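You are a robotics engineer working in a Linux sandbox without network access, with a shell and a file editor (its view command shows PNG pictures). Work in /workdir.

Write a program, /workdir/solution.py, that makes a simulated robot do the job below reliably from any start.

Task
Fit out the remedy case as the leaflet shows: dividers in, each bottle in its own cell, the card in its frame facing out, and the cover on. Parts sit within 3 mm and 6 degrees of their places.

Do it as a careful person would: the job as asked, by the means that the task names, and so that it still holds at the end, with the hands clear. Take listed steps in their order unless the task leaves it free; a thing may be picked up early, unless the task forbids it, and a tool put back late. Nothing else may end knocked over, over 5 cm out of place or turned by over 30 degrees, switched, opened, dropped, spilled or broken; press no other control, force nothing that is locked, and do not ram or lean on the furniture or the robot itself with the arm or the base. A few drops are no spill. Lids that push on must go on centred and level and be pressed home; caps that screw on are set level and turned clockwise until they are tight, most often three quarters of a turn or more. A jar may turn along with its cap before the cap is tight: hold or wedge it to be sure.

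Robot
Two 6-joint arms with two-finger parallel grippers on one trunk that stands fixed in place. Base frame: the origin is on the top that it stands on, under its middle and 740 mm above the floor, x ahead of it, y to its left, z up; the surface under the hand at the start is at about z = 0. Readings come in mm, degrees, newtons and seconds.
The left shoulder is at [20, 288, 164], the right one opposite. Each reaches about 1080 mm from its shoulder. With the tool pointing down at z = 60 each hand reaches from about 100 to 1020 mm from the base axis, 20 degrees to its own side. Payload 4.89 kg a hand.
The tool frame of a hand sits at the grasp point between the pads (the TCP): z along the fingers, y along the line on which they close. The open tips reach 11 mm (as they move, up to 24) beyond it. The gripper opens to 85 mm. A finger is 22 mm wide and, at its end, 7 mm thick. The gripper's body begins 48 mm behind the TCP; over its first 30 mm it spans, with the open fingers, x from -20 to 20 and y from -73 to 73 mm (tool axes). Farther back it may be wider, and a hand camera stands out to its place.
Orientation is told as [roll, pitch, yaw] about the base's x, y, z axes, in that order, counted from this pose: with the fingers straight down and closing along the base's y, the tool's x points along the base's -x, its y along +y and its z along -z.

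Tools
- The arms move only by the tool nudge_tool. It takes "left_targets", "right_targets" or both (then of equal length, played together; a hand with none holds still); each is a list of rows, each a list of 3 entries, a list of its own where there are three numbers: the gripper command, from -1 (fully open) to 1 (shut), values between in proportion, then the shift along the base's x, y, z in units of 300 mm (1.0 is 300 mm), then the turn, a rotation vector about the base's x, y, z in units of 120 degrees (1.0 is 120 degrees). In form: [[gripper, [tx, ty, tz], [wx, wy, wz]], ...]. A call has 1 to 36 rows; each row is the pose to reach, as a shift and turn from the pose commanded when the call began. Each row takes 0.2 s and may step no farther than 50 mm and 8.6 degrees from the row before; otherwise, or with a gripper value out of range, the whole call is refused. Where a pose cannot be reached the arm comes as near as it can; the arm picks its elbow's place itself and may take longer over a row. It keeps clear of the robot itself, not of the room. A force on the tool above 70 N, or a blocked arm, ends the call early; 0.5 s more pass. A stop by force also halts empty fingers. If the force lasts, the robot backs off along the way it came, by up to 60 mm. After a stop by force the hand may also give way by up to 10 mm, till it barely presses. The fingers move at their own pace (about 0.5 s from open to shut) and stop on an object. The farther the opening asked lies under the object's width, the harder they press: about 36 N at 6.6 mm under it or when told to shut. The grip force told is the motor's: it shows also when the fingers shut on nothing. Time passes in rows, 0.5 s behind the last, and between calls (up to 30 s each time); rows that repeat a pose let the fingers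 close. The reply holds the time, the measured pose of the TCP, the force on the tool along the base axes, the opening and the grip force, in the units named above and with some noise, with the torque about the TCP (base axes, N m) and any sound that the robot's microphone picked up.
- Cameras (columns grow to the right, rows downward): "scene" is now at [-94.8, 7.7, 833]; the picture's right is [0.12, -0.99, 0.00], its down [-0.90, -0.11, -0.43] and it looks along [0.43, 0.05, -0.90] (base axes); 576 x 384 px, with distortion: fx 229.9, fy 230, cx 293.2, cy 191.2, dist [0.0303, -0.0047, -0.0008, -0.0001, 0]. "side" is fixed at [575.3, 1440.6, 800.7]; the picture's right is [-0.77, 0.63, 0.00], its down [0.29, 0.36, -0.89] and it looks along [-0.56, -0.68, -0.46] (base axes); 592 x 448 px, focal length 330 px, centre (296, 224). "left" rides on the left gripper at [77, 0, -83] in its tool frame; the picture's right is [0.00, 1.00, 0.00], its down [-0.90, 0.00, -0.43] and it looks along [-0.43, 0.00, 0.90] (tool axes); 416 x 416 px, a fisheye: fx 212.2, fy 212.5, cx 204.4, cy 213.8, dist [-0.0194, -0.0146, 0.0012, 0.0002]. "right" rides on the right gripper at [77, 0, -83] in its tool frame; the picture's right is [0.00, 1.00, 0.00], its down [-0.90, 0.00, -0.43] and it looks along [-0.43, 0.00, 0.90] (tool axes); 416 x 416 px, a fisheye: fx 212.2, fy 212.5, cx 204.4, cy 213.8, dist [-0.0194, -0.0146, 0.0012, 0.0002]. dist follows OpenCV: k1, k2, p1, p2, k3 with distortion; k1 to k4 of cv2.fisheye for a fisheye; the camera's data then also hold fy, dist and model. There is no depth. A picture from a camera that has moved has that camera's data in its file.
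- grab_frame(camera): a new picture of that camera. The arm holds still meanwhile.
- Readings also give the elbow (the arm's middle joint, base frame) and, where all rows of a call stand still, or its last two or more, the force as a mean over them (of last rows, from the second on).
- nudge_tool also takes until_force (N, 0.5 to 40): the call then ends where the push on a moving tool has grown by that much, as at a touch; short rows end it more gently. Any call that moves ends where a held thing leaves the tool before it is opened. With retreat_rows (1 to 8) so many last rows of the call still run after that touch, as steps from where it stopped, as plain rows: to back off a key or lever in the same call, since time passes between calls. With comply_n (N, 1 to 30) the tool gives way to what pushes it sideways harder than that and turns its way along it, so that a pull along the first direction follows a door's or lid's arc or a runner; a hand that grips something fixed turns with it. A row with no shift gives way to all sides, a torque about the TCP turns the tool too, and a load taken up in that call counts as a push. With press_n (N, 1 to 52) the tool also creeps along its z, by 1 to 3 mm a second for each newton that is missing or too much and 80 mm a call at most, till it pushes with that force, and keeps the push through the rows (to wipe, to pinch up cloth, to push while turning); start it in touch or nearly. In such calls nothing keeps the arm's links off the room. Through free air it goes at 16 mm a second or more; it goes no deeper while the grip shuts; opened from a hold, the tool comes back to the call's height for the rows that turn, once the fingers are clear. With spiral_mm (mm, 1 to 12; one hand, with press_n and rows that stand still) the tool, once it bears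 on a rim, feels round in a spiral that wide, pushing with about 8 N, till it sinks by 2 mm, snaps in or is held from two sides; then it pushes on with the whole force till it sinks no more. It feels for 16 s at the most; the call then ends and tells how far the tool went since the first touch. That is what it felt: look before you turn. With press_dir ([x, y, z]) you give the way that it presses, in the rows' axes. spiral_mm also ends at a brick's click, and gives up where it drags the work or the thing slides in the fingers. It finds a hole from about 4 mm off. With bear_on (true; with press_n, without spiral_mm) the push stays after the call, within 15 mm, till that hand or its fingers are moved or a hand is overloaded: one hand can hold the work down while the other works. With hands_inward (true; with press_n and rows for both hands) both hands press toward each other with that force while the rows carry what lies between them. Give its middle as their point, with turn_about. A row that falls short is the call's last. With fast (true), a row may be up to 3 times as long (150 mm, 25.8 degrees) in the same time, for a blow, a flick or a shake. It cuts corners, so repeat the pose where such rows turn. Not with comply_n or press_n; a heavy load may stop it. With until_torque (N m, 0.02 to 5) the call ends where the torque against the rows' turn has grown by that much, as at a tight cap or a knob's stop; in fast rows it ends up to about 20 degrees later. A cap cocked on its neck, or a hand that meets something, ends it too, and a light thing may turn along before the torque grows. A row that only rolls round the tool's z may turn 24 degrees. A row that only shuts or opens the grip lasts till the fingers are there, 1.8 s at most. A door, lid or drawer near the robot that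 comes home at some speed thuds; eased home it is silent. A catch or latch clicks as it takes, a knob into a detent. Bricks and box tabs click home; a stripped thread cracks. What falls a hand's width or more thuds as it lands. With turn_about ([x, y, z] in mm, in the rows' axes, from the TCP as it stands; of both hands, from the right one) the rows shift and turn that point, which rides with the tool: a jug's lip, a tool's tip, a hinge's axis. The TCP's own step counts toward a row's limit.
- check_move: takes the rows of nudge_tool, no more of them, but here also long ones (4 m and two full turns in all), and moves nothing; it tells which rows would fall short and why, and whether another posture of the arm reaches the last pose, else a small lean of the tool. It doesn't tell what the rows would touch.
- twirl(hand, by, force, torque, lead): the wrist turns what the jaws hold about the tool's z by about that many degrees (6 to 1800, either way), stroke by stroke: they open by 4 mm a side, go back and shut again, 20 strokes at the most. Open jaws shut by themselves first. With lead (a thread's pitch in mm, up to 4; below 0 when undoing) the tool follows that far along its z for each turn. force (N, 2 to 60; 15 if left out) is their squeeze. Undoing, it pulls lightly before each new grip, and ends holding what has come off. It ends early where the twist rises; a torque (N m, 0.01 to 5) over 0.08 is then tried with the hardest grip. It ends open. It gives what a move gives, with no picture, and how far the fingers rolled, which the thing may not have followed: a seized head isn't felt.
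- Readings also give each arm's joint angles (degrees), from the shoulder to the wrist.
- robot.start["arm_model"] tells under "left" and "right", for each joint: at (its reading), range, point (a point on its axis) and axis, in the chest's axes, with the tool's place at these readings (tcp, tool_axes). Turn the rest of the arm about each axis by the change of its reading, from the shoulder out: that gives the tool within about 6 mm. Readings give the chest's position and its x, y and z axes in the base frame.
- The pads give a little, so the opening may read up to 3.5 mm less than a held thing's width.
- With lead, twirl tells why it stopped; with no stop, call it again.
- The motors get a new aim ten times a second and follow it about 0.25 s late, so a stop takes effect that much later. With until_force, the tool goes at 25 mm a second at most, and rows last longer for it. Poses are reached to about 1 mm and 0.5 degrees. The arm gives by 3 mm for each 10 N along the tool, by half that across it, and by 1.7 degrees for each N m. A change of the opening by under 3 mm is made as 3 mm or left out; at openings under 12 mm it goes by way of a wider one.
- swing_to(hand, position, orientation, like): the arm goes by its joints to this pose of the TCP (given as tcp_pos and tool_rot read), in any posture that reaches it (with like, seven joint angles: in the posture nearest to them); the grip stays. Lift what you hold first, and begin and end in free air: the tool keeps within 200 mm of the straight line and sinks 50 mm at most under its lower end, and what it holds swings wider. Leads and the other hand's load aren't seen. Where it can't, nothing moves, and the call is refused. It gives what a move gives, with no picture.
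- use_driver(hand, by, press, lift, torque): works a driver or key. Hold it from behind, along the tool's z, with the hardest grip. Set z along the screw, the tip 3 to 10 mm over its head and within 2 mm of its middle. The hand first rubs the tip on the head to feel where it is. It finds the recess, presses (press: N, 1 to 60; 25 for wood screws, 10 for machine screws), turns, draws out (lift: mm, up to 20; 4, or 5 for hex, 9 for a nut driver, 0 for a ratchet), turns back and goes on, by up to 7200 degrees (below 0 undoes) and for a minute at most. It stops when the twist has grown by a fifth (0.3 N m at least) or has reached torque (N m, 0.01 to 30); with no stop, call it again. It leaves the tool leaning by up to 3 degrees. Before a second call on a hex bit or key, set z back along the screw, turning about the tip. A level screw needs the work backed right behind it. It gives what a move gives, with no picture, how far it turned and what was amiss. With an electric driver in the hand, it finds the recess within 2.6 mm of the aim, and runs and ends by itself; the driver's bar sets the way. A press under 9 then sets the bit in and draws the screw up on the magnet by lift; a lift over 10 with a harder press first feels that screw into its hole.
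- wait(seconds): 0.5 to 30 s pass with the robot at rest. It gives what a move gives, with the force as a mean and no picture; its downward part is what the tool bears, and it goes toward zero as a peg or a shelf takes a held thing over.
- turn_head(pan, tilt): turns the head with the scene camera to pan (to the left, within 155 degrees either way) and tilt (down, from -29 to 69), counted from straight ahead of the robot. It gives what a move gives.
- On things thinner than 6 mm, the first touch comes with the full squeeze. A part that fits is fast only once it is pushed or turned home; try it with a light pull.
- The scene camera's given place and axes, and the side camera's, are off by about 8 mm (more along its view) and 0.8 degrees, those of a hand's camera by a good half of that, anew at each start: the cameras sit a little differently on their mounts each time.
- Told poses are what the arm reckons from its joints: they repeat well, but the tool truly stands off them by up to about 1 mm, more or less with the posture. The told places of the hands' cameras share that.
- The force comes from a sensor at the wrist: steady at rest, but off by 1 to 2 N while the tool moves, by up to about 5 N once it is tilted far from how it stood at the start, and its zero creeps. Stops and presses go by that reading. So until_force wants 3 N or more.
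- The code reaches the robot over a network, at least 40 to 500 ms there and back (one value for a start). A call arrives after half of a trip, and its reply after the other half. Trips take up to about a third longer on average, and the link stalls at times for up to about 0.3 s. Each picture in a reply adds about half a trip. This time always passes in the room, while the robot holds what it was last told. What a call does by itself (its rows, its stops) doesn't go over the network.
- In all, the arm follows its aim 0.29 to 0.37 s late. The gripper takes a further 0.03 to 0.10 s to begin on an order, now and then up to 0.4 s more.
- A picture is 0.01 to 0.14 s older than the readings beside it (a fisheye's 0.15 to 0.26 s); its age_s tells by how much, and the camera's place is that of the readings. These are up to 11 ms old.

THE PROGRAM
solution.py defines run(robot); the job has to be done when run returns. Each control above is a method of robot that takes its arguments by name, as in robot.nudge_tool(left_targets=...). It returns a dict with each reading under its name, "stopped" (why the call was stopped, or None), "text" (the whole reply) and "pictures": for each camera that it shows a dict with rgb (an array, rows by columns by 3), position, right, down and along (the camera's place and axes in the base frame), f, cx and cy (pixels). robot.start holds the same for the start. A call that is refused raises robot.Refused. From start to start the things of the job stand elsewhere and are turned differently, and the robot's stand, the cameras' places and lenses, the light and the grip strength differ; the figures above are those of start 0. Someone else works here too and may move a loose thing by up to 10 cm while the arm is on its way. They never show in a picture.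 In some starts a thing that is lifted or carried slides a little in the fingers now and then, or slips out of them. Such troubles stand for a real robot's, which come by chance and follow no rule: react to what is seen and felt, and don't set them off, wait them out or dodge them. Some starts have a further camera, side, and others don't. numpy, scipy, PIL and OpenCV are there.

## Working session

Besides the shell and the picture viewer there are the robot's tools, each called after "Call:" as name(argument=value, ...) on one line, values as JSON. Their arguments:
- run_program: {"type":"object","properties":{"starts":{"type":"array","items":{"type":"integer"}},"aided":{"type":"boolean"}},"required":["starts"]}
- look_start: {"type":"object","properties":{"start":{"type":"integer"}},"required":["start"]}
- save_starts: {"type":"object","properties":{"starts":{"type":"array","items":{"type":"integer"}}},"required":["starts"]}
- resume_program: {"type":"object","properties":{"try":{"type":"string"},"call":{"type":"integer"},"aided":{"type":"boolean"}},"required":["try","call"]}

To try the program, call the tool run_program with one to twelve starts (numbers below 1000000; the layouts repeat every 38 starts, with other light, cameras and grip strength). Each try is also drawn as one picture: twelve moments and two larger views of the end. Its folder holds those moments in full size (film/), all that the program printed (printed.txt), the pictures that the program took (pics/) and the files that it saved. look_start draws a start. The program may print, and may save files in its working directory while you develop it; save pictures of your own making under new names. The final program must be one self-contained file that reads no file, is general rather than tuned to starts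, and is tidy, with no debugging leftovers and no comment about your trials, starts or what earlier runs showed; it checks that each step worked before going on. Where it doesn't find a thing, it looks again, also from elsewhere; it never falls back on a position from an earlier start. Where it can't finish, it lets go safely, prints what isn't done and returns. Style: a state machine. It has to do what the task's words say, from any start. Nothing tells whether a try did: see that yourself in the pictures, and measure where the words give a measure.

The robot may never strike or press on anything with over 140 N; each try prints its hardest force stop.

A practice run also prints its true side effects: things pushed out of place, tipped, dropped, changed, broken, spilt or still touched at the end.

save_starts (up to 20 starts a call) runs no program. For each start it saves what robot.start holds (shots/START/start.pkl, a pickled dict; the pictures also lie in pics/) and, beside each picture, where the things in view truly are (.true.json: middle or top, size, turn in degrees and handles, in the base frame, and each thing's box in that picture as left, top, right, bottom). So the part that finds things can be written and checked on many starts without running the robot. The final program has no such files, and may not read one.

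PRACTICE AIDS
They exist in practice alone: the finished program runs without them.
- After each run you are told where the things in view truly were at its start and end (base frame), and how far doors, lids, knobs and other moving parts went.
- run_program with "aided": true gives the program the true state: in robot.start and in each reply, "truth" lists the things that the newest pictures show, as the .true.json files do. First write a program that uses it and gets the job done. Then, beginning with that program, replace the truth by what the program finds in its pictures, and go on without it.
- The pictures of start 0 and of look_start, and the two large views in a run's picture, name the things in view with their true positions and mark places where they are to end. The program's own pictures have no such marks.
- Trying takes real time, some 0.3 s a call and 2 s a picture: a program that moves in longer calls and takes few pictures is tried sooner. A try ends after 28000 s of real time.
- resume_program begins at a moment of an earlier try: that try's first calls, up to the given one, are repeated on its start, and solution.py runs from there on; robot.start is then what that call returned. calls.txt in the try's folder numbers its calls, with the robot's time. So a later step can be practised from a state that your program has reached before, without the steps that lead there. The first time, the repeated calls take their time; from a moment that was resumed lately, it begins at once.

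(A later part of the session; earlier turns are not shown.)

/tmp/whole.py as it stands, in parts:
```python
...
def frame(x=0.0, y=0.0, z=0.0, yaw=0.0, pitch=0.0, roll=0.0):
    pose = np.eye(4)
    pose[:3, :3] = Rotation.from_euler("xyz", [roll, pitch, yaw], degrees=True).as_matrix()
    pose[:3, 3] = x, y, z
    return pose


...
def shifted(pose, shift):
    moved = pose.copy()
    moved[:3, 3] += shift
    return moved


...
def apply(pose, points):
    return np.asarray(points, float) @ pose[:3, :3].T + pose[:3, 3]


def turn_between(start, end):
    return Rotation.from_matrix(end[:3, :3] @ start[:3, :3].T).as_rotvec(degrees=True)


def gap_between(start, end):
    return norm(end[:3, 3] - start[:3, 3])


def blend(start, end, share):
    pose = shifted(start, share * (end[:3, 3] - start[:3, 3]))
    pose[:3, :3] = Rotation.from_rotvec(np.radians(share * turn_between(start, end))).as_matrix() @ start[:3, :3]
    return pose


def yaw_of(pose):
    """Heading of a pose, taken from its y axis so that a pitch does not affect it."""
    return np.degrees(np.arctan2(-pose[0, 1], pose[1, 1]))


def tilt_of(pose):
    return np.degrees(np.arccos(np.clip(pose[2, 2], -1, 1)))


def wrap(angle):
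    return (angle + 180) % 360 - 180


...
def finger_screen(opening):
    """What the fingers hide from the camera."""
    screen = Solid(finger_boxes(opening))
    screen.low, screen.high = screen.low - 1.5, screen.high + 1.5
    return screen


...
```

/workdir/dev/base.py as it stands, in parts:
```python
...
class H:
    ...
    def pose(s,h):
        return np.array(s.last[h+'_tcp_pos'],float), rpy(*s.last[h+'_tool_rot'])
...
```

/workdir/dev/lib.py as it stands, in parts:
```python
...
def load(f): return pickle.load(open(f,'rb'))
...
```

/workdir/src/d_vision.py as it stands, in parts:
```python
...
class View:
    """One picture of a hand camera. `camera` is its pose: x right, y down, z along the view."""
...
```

View /workdir/v/a.png

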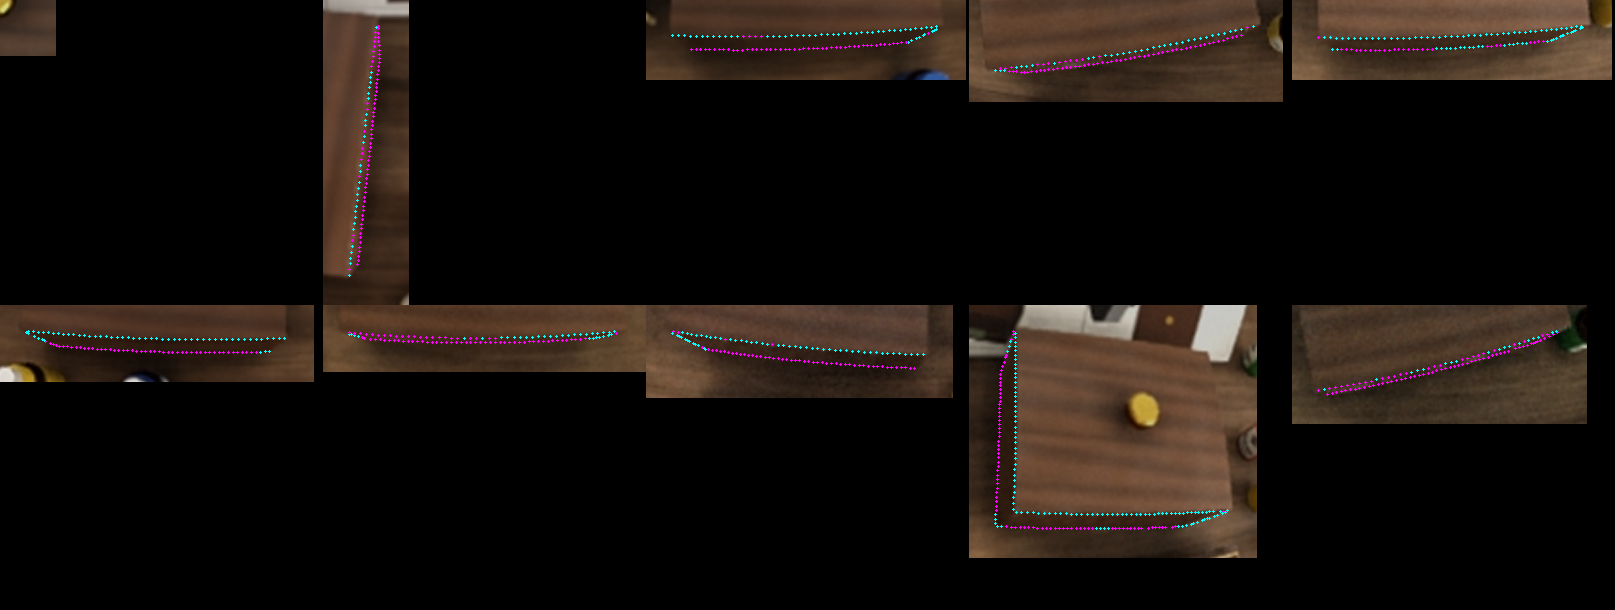

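```bash
cd /workdir; cat > src/e_arm.py <<'EOF'
# ---------------------------------------------------------------- the arms

WRIST_OFFSET, LEAST_REACH, MOST_REACH, MOST_TWIST = 134.0, 226.0, 860.0, 166.0
ROW_SHIFT, ROW_TURN, CALL_ROWS, CALL_TURN = 45.0, 8.0, 36, 170.0
PARK_BEARING, PARK_RADIUS, PARK_Z = 70.0, 330.0, 400.0


def subdivide(poses, shift, turn=ROW_TURN):
    """The poses after the first, with more in between so that no step is longer than given."""
    steps = []
    for start, end in zip(poses, poses[1:]):
        count = int(np.ceil(max(gap_between(start, end) / shift, norm(turn_between(start, end)) / turn, 0.1)))
        steps += [blend(start, end, (index + 1) / count) for index in range(count)]
    return steps


class Arm:
    def __init__(self, robot, name):
        self.robot, self.name, self.side = robot, name, 1 if name == "left" else -1
        shoulder = robot.start["arm_model"][name]["point"][0]
        self.base = (robot.start["chest position"] + np.array(shoulder) @ robot.start["chest axes"])[:2]
        self.read(robot.start)
        self.aim = self.pose          # the pose that it was last told to take
        self.opening = FULLY_OPEN     # the opening that it was last told to take
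        self.mount, self.camera_offsets, self.table_colour = np.eye(4), [], None
        self.parked = False

    def read(self, reply):
        roll, pitch, yaw = reply[f"{self.name}_tool_rot"]
        self.pose = frame(*reply[f"{self.name}_tcp_pos"], yaw, pitch, roll)
        self.force = np.array(reply.get(f"{self.name}_mean force", reply[f"{self.name}_contact_force"]))
        self.torque = np.array(reply[f"{self.name}_wrist_torque"])
        self.width = reply[f"{self.name}_grip_width"]

    def posture(self, pose):
        """The wrist's distance from the arm's base, the arm's heading and the last joint's twist."""
        wrist = apply(pose, [0, 0, WRIST_HEIGHT])[:2] - self.base
        radius = norm(wrist)
        heading = np.degrees(np.arctan2(wrist[1], wrist[0]) + self.side * np.arcsin(min(WRIST_OFFSET / radius, 1)))
        return radius, heading, wrap(yaw_of(pose) - heading)

    def reaches(self, pose):
        radius, _, twist = self.posture(pose)
        return LEAST_REACH < radius < MOST_REACH and abs(twist) < MOST_TWIST - tilt_of(pose) / 3

    @property
    def park_pose(self):
        bearing = self.side * PARK_BEARING
        place = apply(frame(*self.base, PARK_Z, bearing), [PARK_RADIUS, 0, 0])
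        return frame(*place, self.posture(frame(*place))[1])

    def arc(self, start, end, bulge):
        """A way round the arm's base that keeps the last joint in its range; it bulges along x."""
        def coordinates(pose):
            x, y = pose[:2, 3] - self.base
            roll, pitch, _ = Rotation.from_matrix(pose[:3, :3]).as_euler("xyz", degrees=True)
            return np.array([np.hypot(x, y), np.arctan2(y, x), pose[2, 3], sum(self.posture(pose)[1:]), pitch, roll])

        first, last = coordinates(start), coordinates(end)
        count = int(max(gap_between(start, end) / 40, abs(last[3] - first[3]) / 7.5)) + 1
        poses = []
        for share in np.arange(1, count) / count:
            radius, bearing, *rest = first + share * (last - first)
            x, y = self.base + radius * np.array([np.cos(bearing), np.sin(bearing)])
            poses.append(frame(x + bulge * np.sin(np.pi * share), y, *rest))
        return poses + [end]

    def targets(self, poses):
        grip = 1 - 2 * self.opening / FULLY_OPEN
        return {f"{self.name}_targets": [[grip, list((pose[:3, 3] - self.aim[:3, 3]) / 300),
                                          list(turn_between(self.aim, pose) / 120)] for pose in poses]}

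    def can_follow(self, poses):
        """Asks the robot whether it can take these poses in turn without meeting itself."""
        sparse = poses[::-1][::len(poses) // CALL_ROWS + 1][::-1]
        try:
            return f"{self.name} hand would fall short" not in self.robot.check_move(**self.targets(sparse))
        except self.robot.Refused:
            return False

    def follow(self, poses, step=ROW_SHIFT, settle=1, **options):
        """Leads the hand through the poses. False if it was stopped or fell short."""
        rows = subdivide([self.aim, *poses], step) + [poses[-1]] * settle
        self.parked = False
        while rows:
            batch = list(itertools.takewhile(lambda row: norm(turn_between(self.aim, row)) < CALL_TURN, rows[:CALL_ROWS]))
            rows = rows[len(batch):]
            reply = self.robot.nudge_tool(**self.targets(batch), **options)
            self.read(reply)
            miss = max(gap_between(self.pose, batch[-1]), 2 * norm(turn_between(self.pose, batch[-1])))
            if reply["stopped"] or miss > 5:
                self.aim = self.pose
                return False
            self.aim = blend(batch[-1], self.pose, 0.0 if options else 0.3 if miss < 1.2 else 1.0)
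        return True

    def set_opening(self, opening):
        self.opening = float(np.clip(opening, 0, FULLY_OPEN))
        self.read(self.robot.nudge_tool(**self.targets([self.aim] * 3)))

    def snap(self):
        """A picture, with the camera's pose as told and the fingers that stand in it."""
        reply = self.robot.grab_frame(camera=self.name)
        picture = reply["pictures"][self.name]
        camera = frame(*picture["position"])
        camera[:3, :3] = Rotation.from_matrix(np.array([picture[axis] for axis in ("right", "down", "along")]).T).as_matrix()
        self.camera_offsets.append(camera[:3, 3] - apply(self.pose, CAMERA_PLACE))
        return picture, shifted(camera, -np.mean(self.camera_offsets, 0)), [(finger_screen(self.width), self.pose)]

    def view(self, shot):
        picture, camera, screens = shot
        return View(picture, camera @ self.mount, screens, self.table_colour)

    def look(self):
        return self.view(self.snap())


EOF
cat runs/008_start3/calls.txt | head -20; ls runs/008_start3 runs/008_start3/pics | head -60; python3 - <<'EOF'
import pickle
d=pickle.load(open('/workdir/runs/008_start3/L_c0.pkl','rb'))
print({k:v for k,v in d.items() if k!='rgb'})
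import glob
for s in range(0,38,3):
    d=pickle.load(open(f'/workdir/shots/{s}/start.pkl','rb'))
    print(s,d['left_tcp_pos'],d['left_tool_rot'],d['right_tcp_pos'],d['right_tool_rot'],d['chest position'],d['arm_model']['left']['point'][0],d['chest axes'][0])
EOF
```

```text
1 2.9 s nudge_tool
2 5.0 s nudge_tool
3 7.6 s nudge_tool
4 7.9 s grab_frame
5 10.1 s nudge_tool
6 10.3 s grab_frame
7 12.9 s nudge_tool
8 13.1 s grab_frame
9 15.1 s nudge_tool
10 15.4 s grab_frame
11 18.9 s nudge_tool
12 19.2 s grab_frame
13 22.8 s nudge_tool
14 23.0 s grab_frame
15 26.6 s nudge_tool
16 26.9 s grab_frame
17 29.2 s nudge_tool
18 29.5 s grab_frame
19 30.9 s nudge_tool
20 31.1 s grab_frame
runs/008_start3:
L_c0.pkl
L_c1.pkl
L_c2.pkl
L_leaf.pkl
L_r0.pkl
L_r1.pkl
L_s0.pkl
L_s1.pkl
L_s2.pkl
R_b0.pkl
R_b1.pkl
R_b2.pkl
R_c0.pkl
R_c1.pkl
R_c2.pkl
R_s0.pkl
R_s1.pkl
calls.txt
film
film.png
meta.pkl
pics
printed.txt
solution.py

runs/008_start3/pics:
000_left.json
000_left.png
000_right.json
000_right.png
000_scene.json
000_scene.png
000_side.json
000_side.png
005_left.json
005_left.png
007_left.json
007_left.png
010_left.json
010_left.png
012_left.json
012_left.png
015_left.json
015_left.png
017_left.json
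017_left.png
020_left.json
020_left.png
022_left.json
022_left.png
024_left.json
024_left.png
029_right.json
029_right.png
032_right.json
032_right.png
034_right.json
034_right.png
037_right.json
{'position': array([191.6, 212.1, 232.7]), 'right': array([1.    , 0.0011, 0.0047]), 'down': array([-0.001 , -0.9013,  0.4333]), 'along': array([ 0.0047, -0.4333, -0.9013]), 'f': 212.2, 'cx': 204.4, 'cy': 213.8, 'fy': 212.5, 'dist': array([-0.0194, -0.0146,  0.0012,  0.0002]), 'model': 'fisheye', 'age_s': 0.212, 'reply': {'stopped': None, 'text': 'taken', 'taken': '', 'truth': [{'name': 'walnut remedy case', 'centre': [191.0, 196.0, 24.0], 'size': [192.0, 156.0, 48.0], 'yaw': -179.0, 'tilt': 0, 'foot_top_z': [0.0, 48.0]}, {'name': 'long divider', 'centre': [356.0, 410.0, 22.0], 'size': [179.0, 4.0, 32.0], 'yaw': -93.0, 'tilt': 0, 'foot_top_z': [6.0, 38.0]}, {'name': 'long divider', 'centre': [392.0, 408.0, 22.0], 'size': [179.0, 4.0, 32.0], 'yaw': -93.0, 'tilt': 0, 'foot_top_z': [6.0, 38.0]}, {'name': 'short divider', 'centre': [248.0, 416.0, 22.0], 'size': [135.0, 4.0, 32.0], 'yaw': -93.0, 'tilt': 0, 'foot_top_z': [6.0, 38.0]}, {'name': 'short divider', 'centre': [284.0, 414.0, 22.0], 'size': [135.0, 4.0, 32.0], 'yaw': -93.0, 'tilt': 0, 'foot_top_z': [6.0, 38.0]}, {'name': 'short divider', 'centre': [320.0, 412.0, 22.0], 'size': [135.0, 4.0, 32.0], 'yaw': -93.0, 'tilt': 0, 'foot_top_z': [6.0, 38.0]}, {'name': 'yarrow dropper bottle', 'centre': [390.0, 43.0, 52.0], 'size': [34.0, 34.0, 103.0], 'yaw': -15.0, 'tilt': 0, 'foot_top_z': [0.0, 103.0]}, {'name': 'arnica dropper bottle', 'centre': [322.0, -242.0, 52.0], 'size': [34.0, 34.0, 103.0], 'yaw': -112.0, 'tilt': 0, 'foot_top_z': [0.0, 103.0]}, {'name': 'valerian dropper bottle', 'centre': [96.0, -134.0, 52.0], 'size': [34.0, 34.0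, 103.0], 'yaw': 21.0, 'tilt': 0, 'foot_top_z': [0.0, 103.0]}, {'name': 'nettle dropper bottle', 'centre': [462.0, -143.0, 52.0], 'size': [34.0, 34.0, 103.0], 'yaw': 25.0, 'tilt': 0, 'foot_top_z': [0.0, 103.0]}, {'name': 'sage spray bottle', 'centre': [125.0, 44.0, 47.0], 'size': [32.0, 32.0, 93.0], 'yaw': -117.0, 'tilt': 0, 'foot_top_z': [0.0, 93.0]}, {'name': 'chamomile spray bottle', 'centre': [314.0, 64.0, 47.0], 'size': [32.0, 32.0, 93.0], 'yaw': 103.0, 'tilt': 0, 'foot_top_z': [0.0, 93.0]}, {'name': 'hawthorn spray bottle', 'centre': [328.0, -146.0, 47.0], 'size': [32.0, 32.0, 93.0], 'yaw': -6.0, 'tilt': 0, 'foot_top_z': [0.0, 93.0]}, {'name': 'juniper spray bottle', 'centre': [477.0, 4.0, 47.0], 'size': [32.0, 32.0, 93.0], 'yaw': -45.0, 'tilt': 0, 'foot_top_z': [0.0, 93.0]}, {'name': 'skullcap pill bottle', 'centre': [460.0, -76.0, 35.0], 'size': [35.0, 35.0, 70.0], 'yaw': 125.0, 'tilt': 0, 'foot_top_z': [0.0, 70.0]}, {'name': 'fennel pill bottle', 'centre': [323.0, -40.0, 35.0], 'size': [35.0, 35.0, 70.0], 'yaw': -127.0, 'tilt': 0, 'foot_top_z': [0.0, 70.0]}]}}
0 [545.2, 131.6, 356.2] [-0.1, 0.0, 0.1] [477.8, -380.2, 301.3] [-0.1, -0.2, 0.1] [0.0, 0.1, 164.0] [60.0, 420.0, 0.0] [1.0, 0.0004, 0.0]
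3 [590.3, 493.0, 356.4] [0.0, 0.0, 0.0] [387.6, 23.1, 325.1] [0.0, 0.0, 0.0] [-0.1, -0.1, 164.0] [60.0, 420.0, 0.0] [1.0, 0.0, 0.0]
6 [520.2, 432.7, 330.0] [0.0, 0.0, 0.0] [560.1, -31.3, 327.5] [0.0, 0.0, 0.0] [-0.0, 0.0, 164.0] [60.0, 420.0, 0.0] [1.0, 0.0, 0.0]
9 [544.4, 134.2, 276.1] [0.0, 0.1, 0.1] [644.5, -377.5, 266.3] [-0.1, 0.0, 0.1] [0.0, -0.0, 164.0] [60.0, 420.0, 0.0] [1.0, 0.0004, 0.0]
12 [557.4, 310.5, 346.6] [0.0, 0.0, 0.0] [539.5, -153.7, 251.0] [0.0, 0.0, 0.0] [-0.1, -0.1, 163.9] [60.0, 420.0, 0.0] [1.0, 0.0, 0.0]
15 [608.2, 82.9, 280.7] [0.0, 0.0, 0.1] [544.9, -510.4, 265.0] [0.0, 0.0, 0.1] [-0.0, 0.1, 164.0] [60.0, 420.0, 0.0] [1.0, 0.0004, 0.0]
18 [551.5, 103.2, 332.0] [0.1, 0.0, 0.0] [570.4, -500.0, 337.0] [0.0, 0.0, 0.0] [0.1, -0.2, 164.1] [60.0, 420.0, 0.0] [1.0, 0.0004, 0.0]
21 [547.8, 121.7, 257.4] [0.0, 0.0, 0.0] [600.0, -473.0, 341.5] [0.0, 0.0, 0.0] [0.0, -0.1, 164.1] [60.0, 420.0, 0.0] [1.0, 0.0, 0.0]
24 [560.5, -21.0, 314.1] [0.0, 0.0, 0.0] [387.0, -473.3, 288.4] [0.1, 0.1, 0.0] [-0.1, -0.1, 163.9] [60.0, 420.0, 0.0] [1.0, 0.0004, 0.0]
27 [543.8, 138.9, 317.4] [0.0, 0.0, 0.1] [644.4, -298.5, 293.6] [0.0, 0.0, 0.1] [-0.1, 0.1, 164.1] [60.0, 420.0, 0.0] [1.0, 0.0004, 0.0]
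30 [556.8, 391.8, 270.2] [0.0, 0.0, 0.0] [557.4, -63.8, 263.3] [0.1, 0.1, -0.1] [0.0, -0.1, 164.1] [60.0, 420.0, 0.0] [1.0, 0.0, 0.0]
33 [553.3, 91.8, 337.8] [0.0, 0.0, 0.1] [555.2, -494.0, 317.9] [0.0, 0.0, 0.1] [0.1, -0.0, 163.8] [60.0, 420.0, 0.0] [1.0, 0.0004, 0.0]
36 [556.5, 72.9, 300.2] [-0.1, 0.0, 0.0] [513.7, -282.1, 272.2] [0.0, 0.0, 0.0] [-0.1, 0.1, 164.0] [60.0, 420.0, 0.0] [1.0, 0.0, 0.0]
```

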